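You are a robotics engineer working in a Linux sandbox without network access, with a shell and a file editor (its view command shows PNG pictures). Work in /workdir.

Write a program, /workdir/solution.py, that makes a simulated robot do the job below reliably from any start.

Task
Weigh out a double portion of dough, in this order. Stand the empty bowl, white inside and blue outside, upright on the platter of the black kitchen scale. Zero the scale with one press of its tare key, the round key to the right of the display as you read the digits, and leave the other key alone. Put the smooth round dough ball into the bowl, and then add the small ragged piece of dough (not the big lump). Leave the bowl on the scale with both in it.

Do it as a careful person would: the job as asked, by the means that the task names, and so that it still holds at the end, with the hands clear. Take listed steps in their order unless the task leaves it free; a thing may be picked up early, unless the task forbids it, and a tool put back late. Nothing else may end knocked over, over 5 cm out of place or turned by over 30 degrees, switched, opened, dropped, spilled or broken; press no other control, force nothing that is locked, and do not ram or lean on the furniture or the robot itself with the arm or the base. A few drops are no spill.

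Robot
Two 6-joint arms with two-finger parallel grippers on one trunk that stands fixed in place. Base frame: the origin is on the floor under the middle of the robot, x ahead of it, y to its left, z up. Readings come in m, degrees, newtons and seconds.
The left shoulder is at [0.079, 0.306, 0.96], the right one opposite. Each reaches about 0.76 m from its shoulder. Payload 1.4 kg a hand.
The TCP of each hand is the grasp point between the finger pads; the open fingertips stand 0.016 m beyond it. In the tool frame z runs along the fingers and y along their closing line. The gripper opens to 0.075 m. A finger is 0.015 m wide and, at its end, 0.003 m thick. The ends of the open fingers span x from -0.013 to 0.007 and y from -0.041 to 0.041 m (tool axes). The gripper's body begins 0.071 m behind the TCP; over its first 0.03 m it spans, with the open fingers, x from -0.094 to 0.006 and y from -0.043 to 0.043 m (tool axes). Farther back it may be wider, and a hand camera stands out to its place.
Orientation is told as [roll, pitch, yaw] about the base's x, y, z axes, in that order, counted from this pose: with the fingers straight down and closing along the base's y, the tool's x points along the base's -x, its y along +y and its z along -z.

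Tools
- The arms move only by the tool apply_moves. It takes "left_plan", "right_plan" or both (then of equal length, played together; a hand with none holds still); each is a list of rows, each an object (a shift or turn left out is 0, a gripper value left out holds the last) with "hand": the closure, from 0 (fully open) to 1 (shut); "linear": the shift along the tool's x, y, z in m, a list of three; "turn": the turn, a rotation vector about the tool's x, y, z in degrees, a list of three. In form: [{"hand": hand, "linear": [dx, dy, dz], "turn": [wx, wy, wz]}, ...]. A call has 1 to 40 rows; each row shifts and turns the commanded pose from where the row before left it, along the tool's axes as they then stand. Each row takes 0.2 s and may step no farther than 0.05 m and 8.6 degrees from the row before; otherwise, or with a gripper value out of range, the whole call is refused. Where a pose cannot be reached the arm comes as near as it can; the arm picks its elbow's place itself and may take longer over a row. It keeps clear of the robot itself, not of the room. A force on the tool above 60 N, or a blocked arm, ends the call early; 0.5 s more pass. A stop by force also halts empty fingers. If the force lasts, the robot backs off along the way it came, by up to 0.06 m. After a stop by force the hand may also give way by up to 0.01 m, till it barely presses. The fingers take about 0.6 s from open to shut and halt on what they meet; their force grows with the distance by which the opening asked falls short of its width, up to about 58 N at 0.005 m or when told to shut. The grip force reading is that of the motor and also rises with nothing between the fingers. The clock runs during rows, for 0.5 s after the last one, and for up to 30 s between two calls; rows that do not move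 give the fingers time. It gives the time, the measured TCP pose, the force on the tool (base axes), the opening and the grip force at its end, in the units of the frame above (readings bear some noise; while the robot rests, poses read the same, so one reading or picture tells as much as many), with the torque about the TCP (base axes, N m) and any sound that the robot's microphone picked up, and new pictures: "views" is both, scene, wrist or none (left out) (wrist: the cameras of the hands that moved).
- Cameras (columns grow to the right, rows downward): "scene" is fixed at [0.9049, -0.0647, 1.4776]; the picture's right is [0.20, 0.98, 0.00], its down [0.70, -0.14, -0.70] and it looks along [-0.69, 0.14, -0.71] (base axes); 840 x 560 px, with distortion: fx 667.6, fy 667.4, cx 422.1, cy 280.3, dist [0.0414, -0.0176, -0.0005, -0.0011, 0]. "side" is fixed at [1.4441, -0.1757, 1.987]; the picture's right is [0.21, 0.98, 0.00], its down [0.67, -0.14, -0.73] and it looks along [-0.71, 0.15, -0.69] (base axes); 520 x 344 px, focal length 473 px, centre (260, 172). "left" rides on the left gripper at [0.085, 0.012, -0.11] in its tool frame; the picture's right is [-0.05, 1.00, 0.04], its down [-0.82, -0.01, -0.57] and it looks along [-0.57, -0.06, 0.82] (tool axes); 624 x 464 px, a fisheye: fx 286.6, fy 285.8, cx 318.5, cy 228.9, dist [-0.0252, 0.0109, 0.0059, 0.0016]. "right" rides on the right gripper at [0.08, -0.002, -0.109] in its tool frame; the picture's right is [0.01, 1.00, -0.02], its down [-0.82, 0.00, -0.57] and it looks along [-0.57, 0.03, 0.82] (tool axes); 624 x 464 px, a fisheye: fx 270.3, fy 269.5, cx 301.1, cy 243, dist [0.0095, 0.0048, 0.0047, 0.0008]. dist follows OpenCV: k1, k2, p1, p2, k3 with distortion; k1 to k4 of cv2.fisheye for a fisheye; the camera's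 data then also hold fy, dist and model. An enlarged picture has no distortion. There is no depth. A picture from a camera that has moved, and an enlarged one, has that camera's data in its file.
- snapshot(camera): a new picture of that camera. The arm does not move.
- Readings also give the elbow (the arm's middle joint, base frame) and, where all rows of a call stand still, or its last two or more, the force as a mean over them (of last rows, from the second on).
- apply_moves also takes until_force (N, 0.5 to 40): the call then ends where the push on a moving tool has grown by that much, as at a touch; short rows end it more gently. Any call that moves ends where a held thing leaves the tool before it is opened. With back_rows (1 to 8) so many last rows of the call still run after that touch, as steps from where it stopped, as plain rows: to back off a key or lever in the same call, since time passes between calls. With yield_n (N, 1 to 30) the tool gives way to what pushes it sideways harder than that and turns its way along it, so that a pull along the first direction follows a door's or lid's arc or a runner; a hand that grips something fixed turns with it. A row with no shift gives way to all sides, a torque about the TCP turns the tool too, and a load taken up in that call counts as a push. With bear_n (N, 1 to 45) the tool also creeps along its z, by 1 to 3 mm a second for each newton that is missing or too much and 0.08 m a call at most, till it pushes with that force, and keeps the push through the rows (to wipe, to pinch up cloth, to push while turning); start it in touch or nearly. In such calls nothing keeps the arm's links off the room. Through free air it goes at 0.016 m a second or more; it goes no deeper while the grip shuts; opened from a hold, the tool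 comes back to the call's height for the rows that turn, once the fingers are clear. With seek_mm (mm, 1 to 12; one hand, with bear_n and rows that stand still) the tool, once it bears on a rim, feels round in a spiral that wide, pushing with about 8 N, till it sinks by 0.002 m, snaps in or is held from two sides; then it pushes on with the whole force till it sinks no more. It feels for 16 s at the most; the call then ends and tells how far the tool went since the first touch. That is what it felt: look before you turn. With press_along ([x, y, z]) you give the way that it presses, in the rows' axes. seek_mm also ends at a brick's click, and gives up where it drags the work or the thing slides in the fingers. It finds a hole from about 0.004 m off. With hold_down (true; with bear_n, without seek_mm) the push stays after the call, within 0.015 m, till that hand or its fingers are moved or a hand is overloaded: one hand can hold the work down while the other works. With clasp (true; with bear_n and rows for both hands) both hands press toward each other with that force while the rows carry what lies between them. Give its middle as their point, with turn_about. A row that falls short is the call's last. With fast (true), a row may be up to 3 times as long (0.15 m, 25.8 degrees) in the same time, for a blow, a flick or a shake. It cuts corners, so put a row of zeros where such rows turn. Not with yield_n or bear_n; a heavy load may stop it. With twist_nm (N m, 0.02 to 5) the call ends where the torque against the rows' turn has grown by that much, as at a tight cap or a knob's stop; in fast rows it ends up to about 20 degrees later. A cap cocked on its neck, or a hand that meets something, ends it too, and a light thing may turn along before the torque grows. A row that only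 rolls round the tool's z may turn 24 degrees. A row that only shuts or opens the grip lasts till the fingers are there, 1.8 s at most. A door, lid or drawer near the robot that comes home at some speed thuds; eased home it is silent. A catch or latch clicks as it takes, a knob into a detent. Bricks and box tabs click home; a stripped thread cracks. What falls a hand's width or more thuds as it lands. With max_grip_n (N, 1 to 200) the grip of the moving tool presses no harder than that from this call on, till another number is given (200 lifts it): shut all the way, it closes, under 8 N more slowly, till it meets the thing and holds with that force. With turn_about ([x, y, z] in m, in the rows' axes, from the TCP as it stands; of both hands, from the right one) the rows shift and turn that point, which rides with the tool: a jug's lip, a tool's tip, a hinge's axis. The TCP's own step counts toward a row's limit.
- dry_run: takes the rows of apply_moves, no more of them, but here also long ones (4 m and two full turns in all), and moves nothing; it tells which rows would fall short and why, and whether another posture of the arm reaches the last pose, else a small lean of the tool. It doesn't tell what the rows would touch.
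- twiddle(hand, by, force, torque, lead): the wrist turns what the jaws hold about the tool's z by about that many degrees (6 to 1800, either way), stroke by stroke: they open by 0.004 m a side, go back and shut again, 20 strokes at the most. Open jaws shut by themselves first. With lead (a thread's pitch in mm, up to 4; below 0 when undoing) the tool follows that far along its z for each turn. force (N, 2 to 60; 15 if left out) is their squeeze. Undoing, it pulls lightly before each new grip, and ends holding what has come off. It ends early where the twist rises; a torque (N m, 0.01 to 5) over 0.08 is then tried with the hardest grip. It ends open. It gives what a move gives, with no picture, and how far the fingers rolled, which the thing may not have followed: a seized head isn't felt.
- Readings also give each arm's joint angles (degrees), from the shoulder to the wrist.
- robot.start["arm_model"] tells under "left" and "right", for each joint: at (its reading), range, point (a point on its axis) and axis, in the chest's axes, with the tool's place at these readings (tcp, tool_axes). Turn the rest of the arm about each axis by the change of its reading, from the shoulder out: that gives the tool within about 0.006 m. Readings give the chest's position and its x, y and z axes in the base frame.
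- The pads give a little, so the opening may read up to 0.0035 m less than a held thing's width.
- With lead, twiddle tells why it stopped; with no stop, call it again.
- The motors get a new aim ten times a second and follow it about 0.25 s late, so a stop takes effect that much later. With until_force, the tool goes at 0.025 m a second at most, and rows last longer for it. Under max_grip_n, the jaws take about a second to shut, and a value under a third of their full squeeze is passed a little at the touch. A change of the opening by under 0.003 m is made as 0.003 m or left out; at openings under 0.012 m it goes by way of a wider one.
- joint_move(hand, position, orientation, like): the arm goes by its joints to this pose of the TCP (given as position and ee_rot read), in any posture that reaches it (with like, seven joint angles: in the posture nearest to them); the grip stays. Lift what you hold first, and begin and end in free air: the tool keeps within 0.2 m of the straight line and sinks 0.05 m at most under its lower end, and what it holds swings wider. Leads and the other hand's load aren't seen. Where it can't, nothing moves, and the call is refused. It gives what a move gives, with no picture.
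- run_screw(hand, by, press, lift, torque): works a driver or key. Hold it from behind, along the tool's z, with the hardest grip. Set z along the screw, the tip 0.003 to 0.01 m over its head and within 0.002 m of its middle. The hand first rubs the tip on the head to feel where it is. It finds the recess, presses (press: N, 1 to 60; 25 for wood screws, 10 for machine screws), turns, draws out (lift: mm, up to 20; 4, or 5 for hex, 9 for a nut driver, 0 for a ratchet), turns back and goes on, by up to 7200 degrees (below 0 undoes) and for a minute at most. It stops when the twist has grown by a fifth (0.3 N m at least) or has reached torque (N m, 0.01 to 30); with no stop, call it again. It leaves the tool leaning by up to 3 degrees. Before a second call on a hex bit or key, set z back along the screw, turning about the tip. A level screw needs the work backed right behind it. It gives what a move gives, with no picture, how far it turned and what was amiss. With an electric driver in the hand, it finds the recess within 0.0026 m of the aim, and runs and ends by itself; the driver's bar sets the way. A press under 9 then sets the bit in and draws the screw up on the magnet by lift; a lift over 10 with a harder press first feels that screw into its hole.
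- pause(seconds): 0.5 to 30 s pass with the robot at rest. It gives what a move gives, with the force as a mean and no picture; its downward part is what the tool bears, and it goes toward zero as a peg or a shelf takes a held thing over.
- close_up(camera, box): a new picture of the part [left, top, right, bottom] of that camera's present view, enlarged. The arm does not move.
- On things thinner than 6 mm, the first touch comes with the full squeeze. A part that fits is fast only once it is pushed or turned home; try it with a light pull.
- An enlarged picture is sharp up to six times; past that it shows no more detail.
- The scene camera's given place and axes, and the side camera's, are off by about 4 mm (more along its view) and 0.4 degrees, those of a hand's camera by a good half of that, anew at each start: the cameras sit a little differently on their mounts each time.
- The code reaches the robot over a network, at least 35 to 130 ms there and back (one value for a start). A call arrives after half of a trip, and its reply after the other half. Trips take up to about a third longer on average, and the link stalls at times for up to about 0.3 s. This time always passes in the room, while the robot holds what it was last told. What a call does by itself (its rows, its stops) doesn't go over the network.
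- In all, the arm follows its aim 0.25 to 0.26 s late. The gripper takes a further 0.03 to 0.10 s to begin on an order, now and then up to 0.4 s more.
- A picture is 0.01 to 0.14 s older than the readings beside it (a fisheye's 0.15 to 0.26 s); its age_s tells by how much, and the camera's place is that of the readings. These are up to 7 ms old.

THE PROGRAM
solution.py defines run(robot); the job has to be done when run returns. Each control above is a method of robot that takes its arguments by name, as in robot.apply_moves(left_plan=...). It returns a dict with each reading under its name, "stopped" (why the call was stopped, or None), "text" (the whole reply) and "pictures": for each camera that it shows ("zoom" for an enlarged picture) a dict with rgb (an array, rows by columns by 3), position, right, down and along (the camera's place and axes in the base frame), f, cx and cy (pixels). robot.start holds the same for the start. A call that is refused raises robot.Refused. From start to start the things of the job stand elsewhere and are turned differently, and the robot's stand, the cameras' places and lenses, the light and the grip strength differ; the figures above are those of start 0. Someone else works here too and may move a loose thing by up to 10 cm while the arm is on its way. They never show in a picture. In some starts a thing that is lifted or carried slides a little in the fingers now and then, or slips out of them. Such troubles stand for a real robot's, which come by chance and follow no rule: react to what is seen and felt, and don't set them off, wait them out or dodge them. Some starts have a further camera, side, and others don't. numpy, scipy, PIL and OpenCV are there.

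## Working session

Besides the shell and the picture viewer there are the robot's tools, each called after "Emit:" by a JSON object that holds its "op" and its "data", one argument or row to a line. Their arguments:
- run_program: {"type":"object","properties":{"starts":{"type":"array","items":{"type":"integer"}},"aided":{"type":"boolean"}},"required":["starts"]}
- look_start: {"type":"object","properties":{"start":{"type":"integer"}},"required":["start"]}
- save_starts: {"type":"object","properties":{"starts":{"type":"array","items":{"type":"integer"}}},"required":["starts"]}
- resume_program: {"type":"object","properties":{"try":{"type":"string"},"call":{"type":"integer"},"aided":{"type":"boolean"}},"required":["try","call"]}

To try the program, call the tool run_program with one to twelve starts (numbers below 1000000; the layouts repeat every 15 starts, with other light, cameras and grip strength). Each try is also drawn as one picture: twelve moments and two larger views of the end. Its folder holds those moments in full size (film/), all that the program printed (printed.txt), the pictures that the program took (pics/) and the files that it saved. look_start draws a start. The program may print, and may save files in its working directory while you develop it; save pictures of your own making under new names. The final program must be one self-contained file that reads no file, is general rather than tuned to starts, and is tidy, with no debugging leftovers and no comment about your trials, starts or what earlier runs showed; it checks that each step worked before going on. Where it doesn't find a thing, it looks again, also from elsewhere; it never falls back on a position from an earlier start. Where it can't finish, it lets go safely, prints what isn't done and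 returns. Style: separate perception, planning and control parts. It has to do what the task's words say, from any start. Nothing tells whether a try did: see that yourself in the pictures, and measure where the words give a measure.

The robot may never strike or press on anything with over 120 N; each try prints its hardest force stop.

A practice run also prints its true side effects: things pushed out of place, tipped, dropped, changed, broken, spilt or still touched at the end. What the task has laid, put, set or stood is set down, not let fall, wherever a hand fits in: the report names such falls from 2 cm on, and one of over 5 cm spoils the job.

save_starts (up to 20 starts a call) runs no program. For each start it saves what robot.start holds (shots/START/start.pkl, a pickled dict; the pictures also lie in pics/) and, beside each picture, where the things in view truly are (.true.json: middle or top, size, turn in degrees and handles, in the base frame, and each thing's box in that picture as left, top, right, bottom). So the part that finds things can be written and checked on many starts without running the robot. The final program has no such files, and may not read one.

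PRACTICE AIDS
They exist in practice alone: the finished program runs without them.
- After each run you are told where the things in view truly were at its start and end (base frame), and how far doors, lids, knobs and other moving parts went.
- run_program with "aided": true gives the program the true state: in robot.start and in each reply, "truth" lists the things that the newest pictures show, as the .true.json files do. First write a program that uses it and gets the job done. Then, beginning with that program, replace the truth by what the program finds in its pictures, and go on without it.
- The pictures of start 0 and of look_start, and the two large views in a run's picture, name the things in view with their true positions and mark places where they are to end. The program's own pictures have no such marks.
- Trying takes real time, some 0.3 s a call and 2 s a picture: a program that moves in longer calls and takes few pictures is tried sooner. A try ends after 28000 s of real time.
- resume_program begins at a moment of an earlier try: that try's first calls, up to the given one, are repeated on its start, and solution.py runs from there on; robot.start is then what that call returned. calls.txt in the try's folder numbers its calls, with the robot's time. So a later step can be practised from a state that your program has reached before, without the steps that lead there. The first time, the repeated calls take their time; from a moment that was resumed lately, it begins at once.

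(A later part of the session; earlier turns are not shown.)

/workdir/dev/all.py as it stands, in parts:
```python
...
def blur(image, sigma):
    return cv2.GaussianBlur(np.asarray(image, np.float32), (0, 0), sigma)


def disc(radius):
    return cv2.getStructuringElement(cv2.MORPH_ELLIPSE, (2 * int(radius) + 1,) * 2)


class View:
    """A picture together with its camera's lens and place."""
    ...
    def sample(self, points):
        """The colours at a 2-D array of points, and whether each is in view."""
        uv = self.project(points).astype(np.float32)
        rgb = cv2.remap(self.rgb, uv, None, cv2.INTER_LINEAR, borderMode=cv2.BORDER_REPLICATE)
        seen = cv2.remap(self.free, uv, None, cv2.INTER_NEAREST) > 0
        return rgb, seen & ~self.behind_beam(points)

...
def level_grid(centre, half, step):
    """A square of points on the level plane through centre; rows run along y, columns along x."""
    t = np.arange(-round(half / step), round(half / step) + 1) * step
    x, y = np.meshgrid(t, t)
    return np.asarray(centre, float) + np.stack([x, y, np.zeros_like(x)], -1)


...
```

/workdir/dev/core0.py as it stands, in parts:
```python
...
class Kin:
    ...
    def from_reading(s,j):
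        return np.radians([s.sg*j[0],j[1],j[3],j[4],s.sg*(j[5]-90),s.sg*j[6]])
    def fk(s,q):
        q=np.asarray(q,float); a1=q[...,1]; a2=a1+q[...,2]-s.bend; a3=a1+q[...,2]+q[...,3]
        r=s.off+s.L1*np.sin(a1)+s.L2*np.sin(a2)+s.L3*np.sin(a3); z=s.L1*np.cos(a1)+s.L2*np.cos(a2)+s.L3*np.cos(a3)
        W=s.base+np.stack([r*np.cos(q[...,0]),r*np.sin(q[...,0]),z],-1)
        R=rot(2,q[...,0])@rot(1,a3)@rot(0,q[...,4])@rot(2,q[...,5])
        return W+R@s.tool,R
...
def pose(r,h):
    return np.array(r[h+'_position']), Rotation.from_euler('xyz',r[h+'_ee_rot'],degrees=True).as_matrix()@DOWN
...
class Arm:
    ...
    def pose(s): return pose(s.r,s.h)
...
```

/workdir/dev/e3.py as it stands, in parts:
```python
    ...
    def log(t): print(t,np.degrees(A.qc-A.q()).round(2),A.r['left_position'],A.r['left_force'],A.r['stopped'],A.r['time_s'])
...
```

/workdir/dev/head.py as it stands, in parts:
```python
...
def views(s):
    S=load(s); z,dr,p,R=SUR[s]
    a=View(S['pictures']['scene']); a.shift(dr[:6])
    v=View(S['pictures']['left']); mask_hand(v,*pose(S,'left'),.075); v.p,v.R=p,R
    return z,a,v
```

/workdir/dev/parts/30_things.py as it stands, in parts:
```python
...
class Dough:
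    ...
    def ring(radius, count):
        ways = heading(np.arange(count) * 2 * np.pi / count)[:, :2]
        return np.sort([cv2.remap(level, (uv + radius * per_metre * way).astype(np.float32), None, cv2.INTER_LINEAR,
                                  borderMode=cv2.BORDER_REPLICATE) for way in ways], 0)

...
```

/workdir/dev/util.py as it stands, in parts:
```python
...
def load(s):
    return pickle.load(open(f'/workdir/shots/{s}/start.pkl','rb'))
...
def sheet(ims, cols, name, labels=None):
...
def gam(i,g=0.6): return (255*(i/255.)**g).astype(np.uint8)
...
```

```bash
cd /workdir/dev; for f in t_c.py t_det.py t_col.py e2.py e3.py; do echo "#### $f"; cat $f; done; cat /workdir/shots/3/pics/*scene*.true.json | head -80
```

```text
#### t_c.py
from head import *
C=pickle.load(open('cands.pkl','rb')); np.set_printoptions(precision=3)
K=['ring','size','round','radius','creases','c25','c50']
for n in (0,1):
  for lab in (1,2,0):
    c=[d for d in C if d['lab']==lab and d['n']==n]; print(n,lab,len(c),len({d['s'] for d in c}),K); print(np.percentile([[d[k] for k in K]+d['dims'] for d in c],[0,5,50,95,100],axis=0))
def im(d): return cv2.polylines(d['rgb'].copy(),[d['outline'].astype(np.int32)],True,(255,0,0))
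sel=sorted([d for d in C if d['lab']==1],key=lambda d:d['ring'])[:10]+sorted([d for d in C if d['lab']==2],key=lambda d:d['c25'])[:10]+sorted([d for d in C if d['lab']==0],key=lambda d:-d['ring'])[:10]+sorted([d for d in C if d['lab']==0 and d['radius']>.011],key=lambda d:-d['c25'])[:20]
sheet([im(d) for d in sel],10,'a.png',['%d/%d %.2f %.2f'%(d['s'],d['n'],d['ring'],d['c25']) for d in sel])
#### t_det.py
from head import *; import time
from multiprocessing import Pool
C=np.array([.35,0.05,.72])
def f(s):
    z,a,v=views(s); T=ltruth(s); out=[];cands=[]
    for n,w in enumerate((a,v)):
        t=time.time(); b=find_bowl(w,z,C,.65); sc=find_scale(w,z,C,.65)
        eb=(b.rim-T['cereal bowl']['centre'])[:2]*1e3 if b else [np.nan]*2; es=(sc.tare_key-T['tare key']['centre'])[:2]*1e3 if sc else [np.nan]*2
        out.append([*eb,b.radius*1e3 if b else np.nan,b.score if b else np.nan,*es,*(((np.degrees(sc.angle)-T['kitchen scale']['yaw']+180)%360-180,sc.score,sc.key_score) if sc else [np.nan]*3),time.time()-t])
        if n==0: sc0,b0=sc,b
        for sp in bright_spots(w,z,C,.65,lambda g:(~sc0.covers(w.at_height(g,z+.022)) if sc0 else True)&(g[...,0]>0)):
            d=examine_dough(w,sp,z); d['s']=s;d['n']=n
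            d['lab']=1 if norm((sp-T['dough ball']['centre'])[:2])<.03 else 2 if norm((sp-T['torn dough piece']['centre'])[:2])<.035 else 0
            d['rgb']=d['rgb'].astype(np.uint8); cands.append(d)
    return out,cands
if __name__=='__main__':
    R=Pool(2).map(f,range(80)); A=np.array([r[0] for r in R]); pickle.dump(sum((r[1] for r in R),[]),open('cands.pkl','wb'))
    np.set_printoptions(precision=2)
    for n in (0,1):
        print(np.nanpercentile(A[:,n],[0,5,50,95,100],axis=0)); print('no bowl',np.where(np.isnan(A[:,n,0]))[0],'no scale',np.where(np.isnan(A[:,n,4]))[0])
    print(np.nanpercentile(A[:,0]-A[:,1],[0,5,50,95,100],axis=0))
#### t_col.py
from util import *; from core0 import *; import re, itertools
np.set_printoptions(suppress=True,linewidth=200)
out,S=pickle.load(open('../runs/006_start0/e3.pkl','rb'))
P,R=pose(S,'left'); c=S['pictures']['left']; cp=R.T@(c['position']-P); cR=R.T@np.array([c['right'],c['down'],c['along']]).T
def seg(a,b,st=.001):
    a=np.array(a,float);b=np.array(b,float); return a+np.linspace(0,1,int(np.linalg.norm(b-a)/st)+2)[:,None]*(b-a)
def box(c,h,R=np.eye(3)):
    V=np.array(list(itertools.product((-1,1),repeat=3)))
    return np.concatenate([seg(c+R@(a*h),c+R@(b*h)) for a,b in itertools.combinations(V,2) if (a!=b).sum()==1])
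def parts(gap=.075):
    cc=cp-cR[:,2]*.011; root=np.array([-.044,0,cc[2]]); d=cc-root; L=np.linalg.norm(d); d/=L
    F=[]
    for s in (-1,1):
        rings=[[(x,s*(gap/2+y),z) for x,y in ((x0,0),(.007,0),(.007,t),(x0,t))] for z,x0,t in ((.016,-.005,.003),(-.012,-.028,.009),(-.05,-.075,.026),(-.062,-.09,.026))]
        for a,b in zip(rings,rings[1:]):
            F+=[seg(a[i],b[i]) for i in range(4)]
        for a in rings: F+=[seg(a[i],a[i-1]) for i in range(4)]
    return dict(cube=box(cc,np.full(3,.011),cR),strut=box((cc+root)/2,np.array([L/2,.005,.005]),np.c_[d,np.cross([0,0,1],d),[0,0,1]]),
      plate=box(np.array([-.044,0,-.078]),np.array([.05,.043,.007])),finger=np.concatenate(F),
      motor=np.concatenate([seg([-.044+.029*np.cos(t),.029*np.sin(t),-.085],[-.044+.029*np.cos(t),.029*np.sin(t),-.195]) for t in np.arange(24)*np.pi/12]))
lo=np.array([-.08,-.43,.8]);hi=np.array([.16,.43,.86])
def sd(X):
    d=np.maximum(lo-X,X-hi); return np.linalg.norm(np.maximum(d,0),axis=-1)+np.minimum(d.max(-1),0)
if __name__=='__main__':
  Pt=parts(); res={}; import collections
  print(collections.Counter(re.sub(r'-?[\d.]+','#',o[3])[:110] for o in out))
  for a,b,R,t in out:
    m=re.search(r"short: row 6 \(row 6: the arm would meet the robot's body; short by ([\d.]+) m and 0.0",t)
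    if not m: continue
    p=b+[float(m[1]),0,0]
    D={k:sd(p+v@R.T) for k,v in Pt.items()}; k=min(D,key=lambda k:D[k].min())
    res.setdefault(k,[]).append((round(D[k].min()*1e3,1),*(Pt[k][D[k].argmin()]*1e3).round()))
  for k,v in res.items():
    v=np.array(sorted(v)); print(k,len(v),np.percentile(v[:,0],[0,10,25,50,75,90,100])); print(v[np.linspace(0,len(v)-1,14).astype(int)].T)
  L=pickle.load(open('../runs/006_start0/e3b.pkl','rb')); K=Kin('left'); A=[];B=[]
  for qc,q,F,M in L:
    p,R=K.fk(q); J=np.array([np.r_[(K.fk(q+e*1e-5)[0]-p),Rotation.from_matrix(K.fk(q+e*1e-5)[1]@R.T).as_rotvec()]/1e-5 for e in np.eye(6)])
    A.append(qc-q);B.append(-J@np.r_[F,M])
  A=np.array(A);B=np.array(B); print((A*B).sum(0)/(A*A).sum(0))
#### e2.py
def run(robot):
    A=Arm(robot,'left'); k=A.k
    T={t['name']:t for t in robot.start['truth']}
    out={'truth':T,'start':robot.start,'views':[]}
    zt=T['cereal bowl']['foot_top_z'][0]
    A.go([.25,.55,.98],ori(45,-10))
    out['scene']=robot.snapshot(camera='scene')
    out['tiles']=[robot.close_up(camera='scene',box=[x,y,x+420,y+280])['pictures']['zoom'] for x in (0,420) for y in (0,280)]
    b=np.array(T['cereal bowl']['centre']); key=np.array(T['tare key']['centre']); ball=np.array(T['dough ball']['centre']); pc=np.array(T['torn dough piece']['centre'])
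    def look(p,R,**kw):
        if k.ik(np.array(p),R)[1]<0.02: print("skip");return
        A.go(p,R,hold=1,views='wrist',**kw); out['views'].append(A.r)
    def hi(p): return [max(p[0],.32),p[1],zt+.22]
    def yawof(p): return np.degrees(np.arctan2(p[1]-.3,p[0]-.06))
    look(hi(pc),ori(0,15))
    for p in (pc,ball,key):
        look(hi(p),ori(0,15))
        look([max(p[0],.17)+.07,p[1],zt+.12],ori(0,30))
        look([max(p[0],.17)+.03,p[1],zt+.07],ori(0,30))
        look([max(p[0],.17)+.04,p[1],zt+.07],ori(25,30))
        look([max(p[0],.17)+.07,p[1],zt+.12],ori(0,30))
    look(hi(key),ori(0,0))
    p=b+[-.05,.05,0]
    for y in (0,70,-70):
        look([max(p[0],.33),max(p[1],-.05),zt+.13],ori(yawof(p)+y,-10))
    pickle.dump(out,open('e2.pkl','wb'))
#### e3.py
import re
def run(robot):
    A=Arm(robot,'left'); k=A.k; rng=np.random.default_rng(1); out=[]
    A.go([.42,.25,.93],ori())
    cur=k.fk(A.qc)
    while len(out)<260:
        mode=rng.random()
        R=rot(1,np.radians(rng.uniform(0,65)))@ori(rng.uniform(-125,125),rng.uniform(-10,25))
        y=rng.uniform(.15,.35)
        if mode<.85: z=rng.uniform(.715,.76); a=np.array([.31,y,z]); b=np.array([.07,y,z])
        else:
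            R=ori(rng.uniform(-100,100),rng.uniform(-10,35),rng.uniform(-25,25)); y=rng.uniform(.08,.15); z=rng.uniform(.8,.85); a=np.array([.31,y,z]); b=np.array([.13,y,z])
        q,m=k.ik(a+np.linspace(0,.8,9)[:,None]*(b-a),R[None].repeat(9,0))
        if m.min()<.03: continue
        P,Rs=k.fk(A.qc+np.linspace(0,1,6)[:,None]*(q[0]-A.qc))
        rows=[row((P[i],Rs[i]),(P[i+1],Rs[i+1])) for i in range(5)]+[row((a,R),(b,R))]
        out.append((a,b,R,robot.dry_run(left_plan=rows)['text']))
    pickle.dump((out,robot.start),open('e3.pkl','wb'))
    def log(t): print(t,np.degrees(A.qc-A.q()).round(2),A.r['left_position'],A.r['left_force'],A.r['stopped'],A.r['time_s'])
    # absolute resync
    A.r=robot.joint_move(hand='left',position=[.41,.25,.92],orientation=[0,0,0],like=A.r['left_joint angles']); A.qc=k.ik(np.array([.41,.25,.92]),ori())[0]; log('jm')
    L=[]
    for p,R in (([.36,.36],ori()),([.28,.38],ori(20,25)),([.44,.2],ori(-40,0,15))):
        A.go(p+[.8],R,hand=1); A.go(p+[.75],R); log('above')
        for z in (.74,.73,.72,.71,.70):
            A.go(p+[z],R,step=.005,hold=3); log(z); L.append((A.qc.copy(),A.q(),A.r['left_force'],A.r['left_moment']))
        A.go(p+[.8],R)
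    A.go(p+[.76],ori())
    A.r=robot.apply_moves(left_plan=[{'linear':[0,0,.01]}]*8,until_force=6); log('until'); print([l for l in A.r['text'].split('\n') if not re.match('left_|right_|chest',l)])
    A.r=robot.apply_moves(left_plan=[{'linear':[0,0,-.025]}]*2); log('up .05')
    pickle.dump(L,open('e3b.pkl','wb'))
{"time_s": 0.0, "things": [{"name": "cereal bowl", "centre": [0.556, 0.033, 0.763], "size": [0.15, 0.148, 0.068], "yaw": 46.0, "tilt": 0, "foot_top_z": [0.729, 0.797], "box": [93, 317, 238, 430]}, {"name": "scale platter", "top": [0.351, 0.244, 0.757], "size": [0.132, 0.124], "yaw": -129.0}, {"name": "tare key", "centre": [0.241, 0.273, 0.75], "handles": [[0.241, 0.273, 0.752]], "moves": "slides", "axis": [0.0, 0.0, -1.0], "now": -0.0, "shut_open": [0.0, 0.002], "box": [518, 366, 535, 378]}, {"name": "dough ball", "centre": [0.142, 0.404, 0.741], "corners": [[0.133, 0.392, 0.738], [0.154, 0.395, 0.738], [0.15, 0.415, 0.738], [0.13, 0.412, 0.738]], "top_z": 0.754, "box": [658, 383, 686, 409]}, {"name": "torn dough piece", "centre": [0.222, 0.462, 0.737], "corners": [[0.2, 0.462, 0.737], [0.234, 0.448, 0.735], [0.246, 0.456, 0.735], [0.206, 0.476, 0.735]], "top_z": 0.747, "box": [656, 453, 700, 483]}, {"name": "power key", "centre": [0.301, 0.346, 0.75], "handles": [[0.301, 0.346, 0.752]], "moves": "slides", "axis": [0.0, 0.0, -1.0], "now": -0.0, "shut_open": [0.0, 0.002], "box": [533, 428, 550, 442]}, {"name": "kitchen scale", "centre": [0.328, 0.263, 0.743], "size": [0.16, 0.212, 0.028], "yaw": -129.0, "tilt": 0, "foot_top_z": [0.729, 0.757], "box": [370, 352, 569, 473]}, {"name": "dough lump", "centre": [0.405, 0.675, 0.755], "corners": [[0.393, 0.582, 0.747], [0.511, 0.599, 0.757], [0.453, 0.789, 0.747], [0.294, 0.711, 0.746]], "top_z": 0.795}, {"name": "dough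 tray", "centre": [0.43, 0.656, 0.737], "size": [0.288, 0.361, 0.016], "yaw": 129.0, "tilt": 0, "foot_top_z": [0.729, 0.745], "box": [557, 535, 844, 573]}]}
```

View /workdir/start0/pics/000_scene.png

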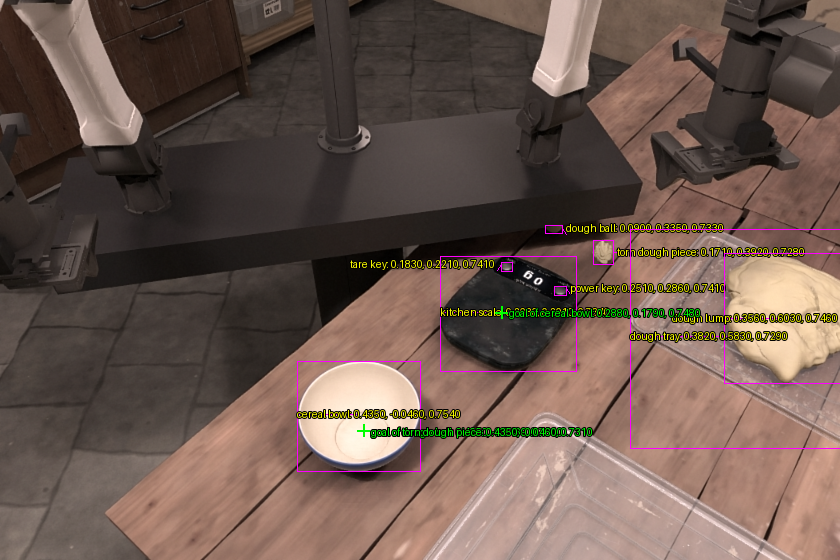

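View /workdir/start0/pics/000_left.png

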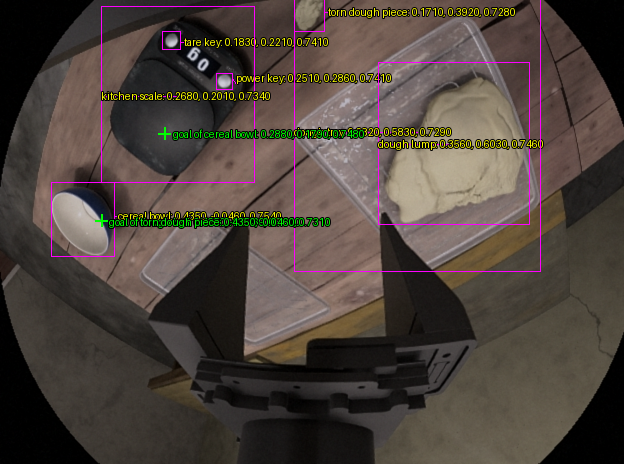

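```bash
cd /workdir/dev; cat > t_fin.py <<'E'
from head import *
ims=[];acc={'left':[],'right':[]}; E=[]
y,z=np.meshgrid(np.arange(-.08,.08,.0005),np.arange(.035,-.075,-.0005))
G=np.stack([np.full_like(y,.007),y,z],-1)
for s in range(80):
    S=load(s)
    for h in ('left','right'):
        P,R=pose(S,h); v=View(S['pictures'][h]); K=Kin(h); E.append(K.fk(K.from_reading(S[h+'_joint angles']))[0]-P)
        im=v.sample(P+G@R.T)[0]; acc[h].append(im)
        if h=='left' and s<10: ims.append(im)
print(np.abs(E).max(0))
ims+=[np.median(acc[h],0) for h in acc]
out=[]
for im in ims:
    im=gam(im.clip(0,255),.55)
    for sg in (-1,1):
        cv2.line(im,(int(160+sg*75),38),(int(160+sg*75),194),(255,0,0)); cv2.line(im,(int(160+sg*75),38),(int(160+sg*81),38),(255,0,0))
    out.append(im)
sheet(out,4,'a.png')
E
python t_fin.py
```

```text
[0.0005 0.0006 0.0005]
```

View /workdir/view/a.png

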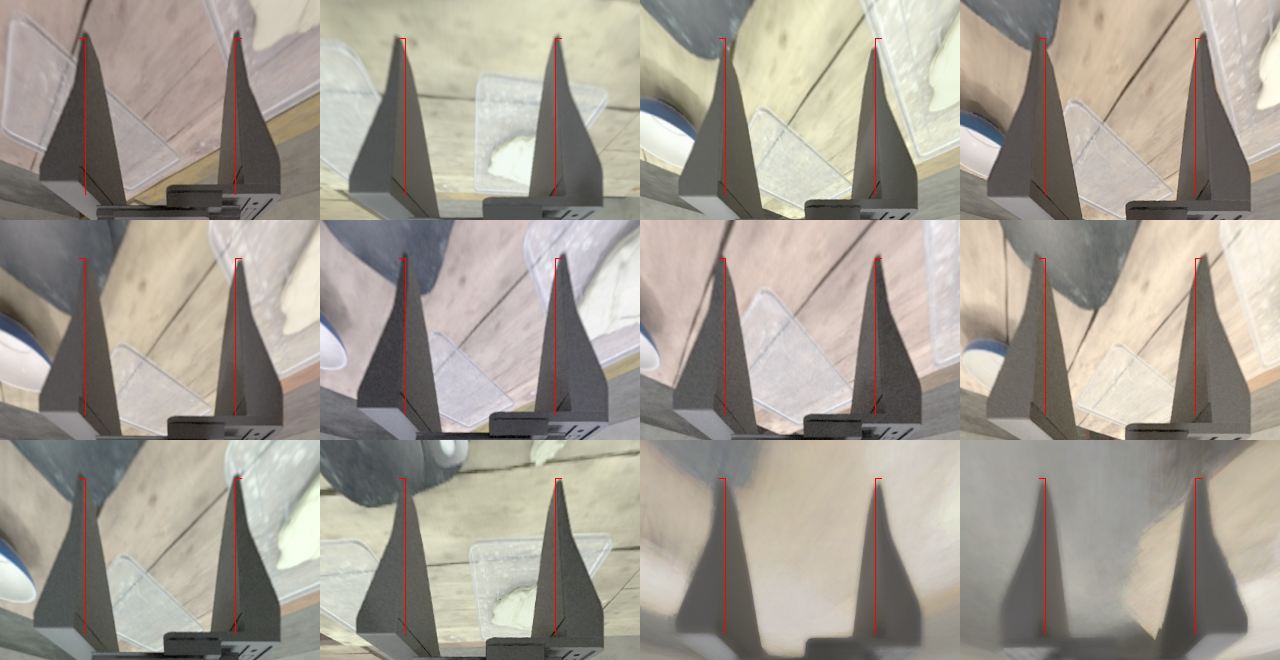

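```bash
cd /workdir/dev; cat > t_fin2.py <<'E'
from head import *
N=np.array([[.007,.022,-.044],[.007,.016,-.032],[.007,.0105,-.02],[.007,.007,-.008],[.007,.005,.004],[.007,.003,.015],[-.005,0,.016],[-.012,0,.006],[-.028,0,-.012],[-.04,0,-.025],[-.065,0,-.042]])
def outline(N,gap):
    t=np.arange(6)[:,None]/6+1/12
    half=np.concatenate([a+t*(b-a) for i,(a,b) in enumerate(zip(N,N[1:])) if i!=5])
    out=np.where(half[:,:1]>0,1,-1)*np.array([0,1,0]); half=half+[0,gap/2,0]
    return np.r_[half,half*[1,-1,1]],np.r_[out,-out]
def score(v,X,O,D):
    a,b=[np.log(v.sample(X+s*O-D[:,None])[0].mean(-1)+10) for s in (.0006,-.0006)]
    return np.tanh((a-b)/.8)
V=[]
for s in range(80):
    S=load(s)
    for h in ('left',):
        P,R=pose(S,h); v=View(S['pictures'][h]); v.p=R.T@(v.p-P); v.R=R.T@v.R; V.append((v,S[h+'_finger_gap']))
cube=np.array(list(itertools.product(range(-6,7),repeat=3)))
small=cube[np.abs(cube).max(1)<=3]
Ds=[None]*80
for it in range(3):
    sc=[]
    for i,(v,g) in enumerate(V):
        X,O=outline(N,.075); d=np.zeros(3)
        for st,c in ((.0015,cube),(.0007,small),(.0003,small)):
            D=d+c*st; s=score(v,X,O,D).mean(1); d=D[s.argmax()]
        Ds[i]=d; sc.append(s.max())
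    Ds=np.array(Ds); print('mean',Ds.mean(0)*1e3,'std',Ds.std(0)*1e3,'cam',(Ds@V[0][0].R).std(0)*1e3,np.percentile(sc,[0,10,50,100]))
    for rep in range(2):
      for k in range(len(N)):
        best=[]
        ds=np.arange(-3,4)*.0003
        for dy in ds:
            M=N.copy(); M[k,1]+=dy; X,O=outline(M,.075); best.append(np.mean([score(v,X,O,Ds[i][None]).mean() for i,(v,g) in enumerate(V)]))
        N[k,1]+=ds[np.argmax(best)]
    print(N[:,1]*1e3)
y,z=np.meshgrid(np.arange(-.07,.07,.00025),np.arange(.03,-.07,-.00025)); G=np.stack([np.full_like(y,.007),y,z],-1)
ims=[]
for m in (0,1):
    im=gam(np.median([v.sample(G-(Ds[i]-m*Ds.mean(0)))[0] for i,(v,g) in enumerate(V)],0),.55)
    for sg in (-1,1):
        cv2.line(im,(int(280+sg*150),56),(int(280+sg*150),360),(255,0,0)); cv2.line(im,(int(280+sg*150),56),(int(280+sg*162),56),(255,0,0))
    ims.append(im)
sheet(ims,2,'a.png'); print((Ds[:15]*1e3).round(1).T)
E
time python t_fin2.py
```

```text
mean [-0.5038  0.0775  2.6488] std [1.9502 1.4723 2.6892] cam [1.4635 1.3217 3.0519] [0.4656 0.5404 0.61   0.6869]
[21.1 16.3 11.1  6.7  4.4  2.7  0.  -0.6  0.6  1.5  1.8]
mean [-0.5775  0.0688  2.7538] std [1.916  1.4806 2.5454] cam [1.4675 1.3194 2.9065] [0.5716 0.64   0.7342 0.8209]
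[21.4 16.3 11.1  6.4  4.4  2.7  0.  -0.3  0.3  1.5  3.6]
mean [-0.5738  0.065   2.6938] std [1.9154 1.4818 2.6047] cam [1.471  1.3196 2.957 ] [0.5893 0.6582 0.7506 0.8409]
[21.4 16.3 11.1  6.4  4.4  2.7  0.  -0.3  0.3  1.5  4.5]
[[ 1.5 -2.6  1.9 -5.2  0.  -1.8 -1.2 -5.6 -0.7 -0.7  1.9 -1.5 -0.3  2.3  1.9]
 [-0.3  1.2  0.7 -0.7 -1.1 -1.9  0.7 -0.3  0.8 -0.4 -1.5  1.1 -0.8 -1.1 -1.8]
 [-5.   4.   1.9  6.6  1.8  0.6  1.3  7.8 -0.1  2.4  2.5  4.2  7.8  0.3 -0.5]]
real	0m46.569s
user	0m39.745s
sys	0m6.880s
```

View /workdir/view/a.png

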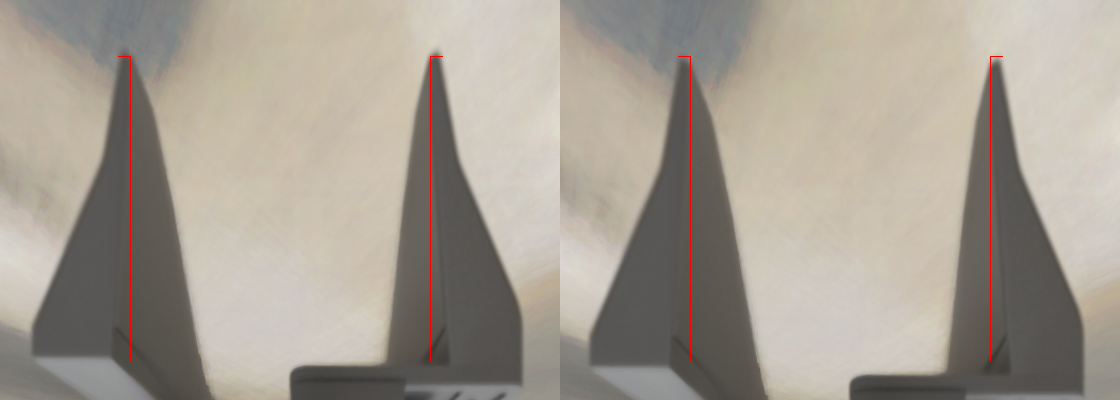

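```bash
cd /workdir/dev; cat > t_c2.py <<'E'
from head import *
C=pickle.load(open('cands.pkl','rb')); np.set_printoptions(precision=3)
W={}
for s in range(80):
    z,a,v=views(s)
    for n,w in enumerate((a,v)):
        rgb,seen=w.sample(level_grid([.38,.15,z],.22,.005)); W[s,n]=np.log(np.median(rgb[seen],0)+8)
for d in C:
    m=cv2.fillPoly(np.zeros(d['rgb'].shape[:2],np.uint8),[d['outline'].astype(np.int32)],1)
    L=np.log(blur(d['rgb'],1.5)+8.); i=np.median(L[m>0],0); ring=L[(cv2.dilate(m,disc(30))>0)&(cv2.dilate(m,disc(8))==0)]; o=np.median(ring,0); w=W[d['s'],d['n']]
    d.update(iw=i[1]-w[1],ow=o[1]-w[1],io=i[1]-o[1],rg=(i-w)[0]-(i-w)[1],gb=(i-w)[1]-(i-w)[2],org=(o-w)[0]-(o-w)[1],ogb=(o-w)[1]-(o-w)[2],yel=(i-o)@[-1,2,-1],iso=i[1]-np.percentile(ring[:,1],93),dark=np.percentile(ring[:,1],15)-w[1])
K=['ring','round','radius','creases','c25','iw','ow','io','rg','gb','org','ogb','yel','iso','dark']; print(K)
for n in (0,1):
  for lab in (1,2,0):
    c=[d for d in C if d['lab']==lab and d['n']==n and (lab or (d['iw']>0 and d['iso']>.08 and d['radius']>.01))]; print(n,lab,len(c),len({d['s'] for d in c})); print(np.percentile([[d[k] for k in K] for d in c],[0,5,50,95,100],axis=0))
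def im(d): return cv2.polylines(d['rgb'].copy(),[d['outline'].astype(np.int32)],True,(255,0,0))
sel=sorted([d for d in C if d['lab']==1],key=lambda d:d['iw'])[:10]+sorted([d for d in C if d['lab']],key=lambda d:d['iso'])[:20]+sorted([d for d in C if d['lab']==0 and d['radius']>.01 and d['iw']>-.3],key=lambda d:-d['iso'])[:20]
sheet([im(d) for d in sel],10,'a.png',['%d/%d %.2f %.2f'%(d['s'],d['n'],d['iw'],d['iso']) for d in sel])
E
time python t_c2.py
```

```text
['ring', 'round', 'radius', 'creases', 'c25', 'iw', 'ow', 'io', 'rg', 'gb', 'org', 'ogb', 'yel', 'iso', 'dark']
0 1 79 79
[[ 0.465  0.078  0.008  0.     0.001 -1.217 -1.789  0.377 -0.161 -0.23  -0.015 -0.022 -0.164 -0.994 -2.315]
 [ 0.743  0.242  0.011  0.     0.174 -0.579 -1.516  0.413 -0.14  -0.134 -0.01  -0.019 -0.113  0.121 -2.011]
 [ 0.84   0.688  0.013  0.     0.512  0.396 -0.21   0.636 -0.066 -0.014  0.     0.     0.048  0.462 -0.638]
 [ 0.878  1.     0.015  0.005  0.722  0.638  0.006  0.979  0.002  0.084  0.041  0.077  0.189  0.617 -0.198]
 [ 0.903  1.     0.027  0.022  0.888  0.695  0.051  1.183  0.029  0.142  0.054  0.199  0.219  0.638 -0.113]]
0 2 80 80
[[ 0.477  0.156  0.012  0.011  0.178 -0.078 -0.554  0.292 -0.171 -0.228 -0.013 -0.028 -0.132  0.023 -1.546]
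 [ 0.53   0.172  0.013  0.015  0.258  0.155 -0.34   0.369 -0.151 -0.127 -0.008 -0.021 -0.064  0.126 -0.662]
 [ 0.605  0.281  0.016  0.029  0.447  0.419 -0.105  0.509 -0.083 -0.03  -0.001 -0.005  0.057  0.344 -0.273]
 [ 0.675  0.47   0.017  0.054  0.66   0.624  0.035  0.698 -0.03   0.065  0.013  0.015  0.2    0.512 -0.158]
 [ 0.729  0.609  0.021  0.061  0.693  0.672  0.121  0.972 -0.012  0.083  0.016  0.021  0.225  0.634 -0.017]]
0 0 28 22
[[ 0.203  0.016  0.01   0.    -0.002  0.004 -1.072  0.153 -0.162 -0.27  -0.129 -0.258 -0.075  0.084 -1.536]
 [ 0.221  0.016  0.012  0.001 -0.001  0.017 -0.713  0.174 -0.13  -0.205 -0.111 -0.211 -0.03   0.088 -1.447]
 [ 0.433  0.078  0.023  0.013  0.044  0.181 -0.163  0.259 -0.009  0.003 -0.026 -0.066  0.015  0.117 -0.929]
 [ 0.585  0.238  0.028  0.069  0.331  0.553  0.354  0.888  0.005  0.026  0.011  0.016  0.123  0.204  0.247]
 [ 0.636  0.406  0.029  0.071  0.852  0.64   0.407  1.328  0.013  0.047  0.02   0.024  0.161  0.561  0.314]]
1 1 45 45
[[ 0.244  0.031  0.009  0.    -0.    -0.069 -0.561  0.344 -0.179 -0.227 -0.019 -0.129 -0.165  0.109 -0.884]
 [ 0.32   0.222  0.012  0.     0.306  0.288 -0.314  0.386 -0.148 -0.154 -0.012 -0.018 -0.091  0.241 -0.677]
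 [ 0.814  0.734  0.014  0.     0.491  0.427 -0.094  0.582 -0.075 -0.02  -0.     0.     0.045  0.411 -0.355]
 [ 0.863  1.     0.02   0.001  0.691  0.65  -0.011  0.754 -0.028  0.071  0.015  0.031  0.186  0.608 -0.156]
 [ 0.884  1.     0.025  0.007  0.763  0.708  0.05   0.82   0.035  0.104  0.033  0.06   0.233  0.638 -0.062]]
1 2 78 78
[[ 0.403  0.125  0.012  0.004 -0.036  0.102 -0.516  0.311 -0.171 -0.221 -0.015 -0.039 -0.118  0.061 -0.739]
 [ 0.479  0.188  0.016  0.006  0.271  0.23  -0.279  0.362 -0.155 -0.115 -0.008 -0.018 -0.058  0.107 -0.477]
 [ 0.606  0.25   0.018  0.017  0.406  0.418 -0.072  0.504 -0.078 -0.012 -0.    -0.002  0.06   0.245 -0.199]
 [ 0.673  0.315  0.019  0.029  0.61   0.606  0.033  0.677 -0.027  0.063  0.031  0.059  0.203  0.456 -0.07 ]
 [ 0.774  0.484  0.022  0.033  0.692  0.66   0.113  0.776 -0.019  0.092  0.041  0.088  0.229  0.486 -0.046]]
1 0 22 18
[[ 0.213  0.031  0.01   0.001 -0.005  0.004 -0.494  0.126 -0.137 -0.221 -0.131 -0.219 -0.178  0.081 -2.79 ]
 [ 0.225  0.031  0.011  0.001 -0.001  0.028 -0.37   0.166 -0.132 -0.216 -0.125 -0.195 -0.093  0.082 -2.446]
 [ 0.355  0.102  0.026  0.006  0.039  0.255 -0.021  0.246 -0.055 -0.072  0.001 -0.005 -0.002  0.107 -0.43 ]
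 [ 0.464  0.219  0.029  0.031  0.116  0.51   0.318  0.52  -0.003  0.023  0.042  0.064  0.033  0.226  0.21 ]
 [ 0.501  0.234  0.029  0.038  0.191  0.581  0.406  0.693  0.014  0.029  0.067  0.097  0.044  0.293  0.279]]
real	0m5.800s
user	0m5.749s
sys	0m0.196s
```

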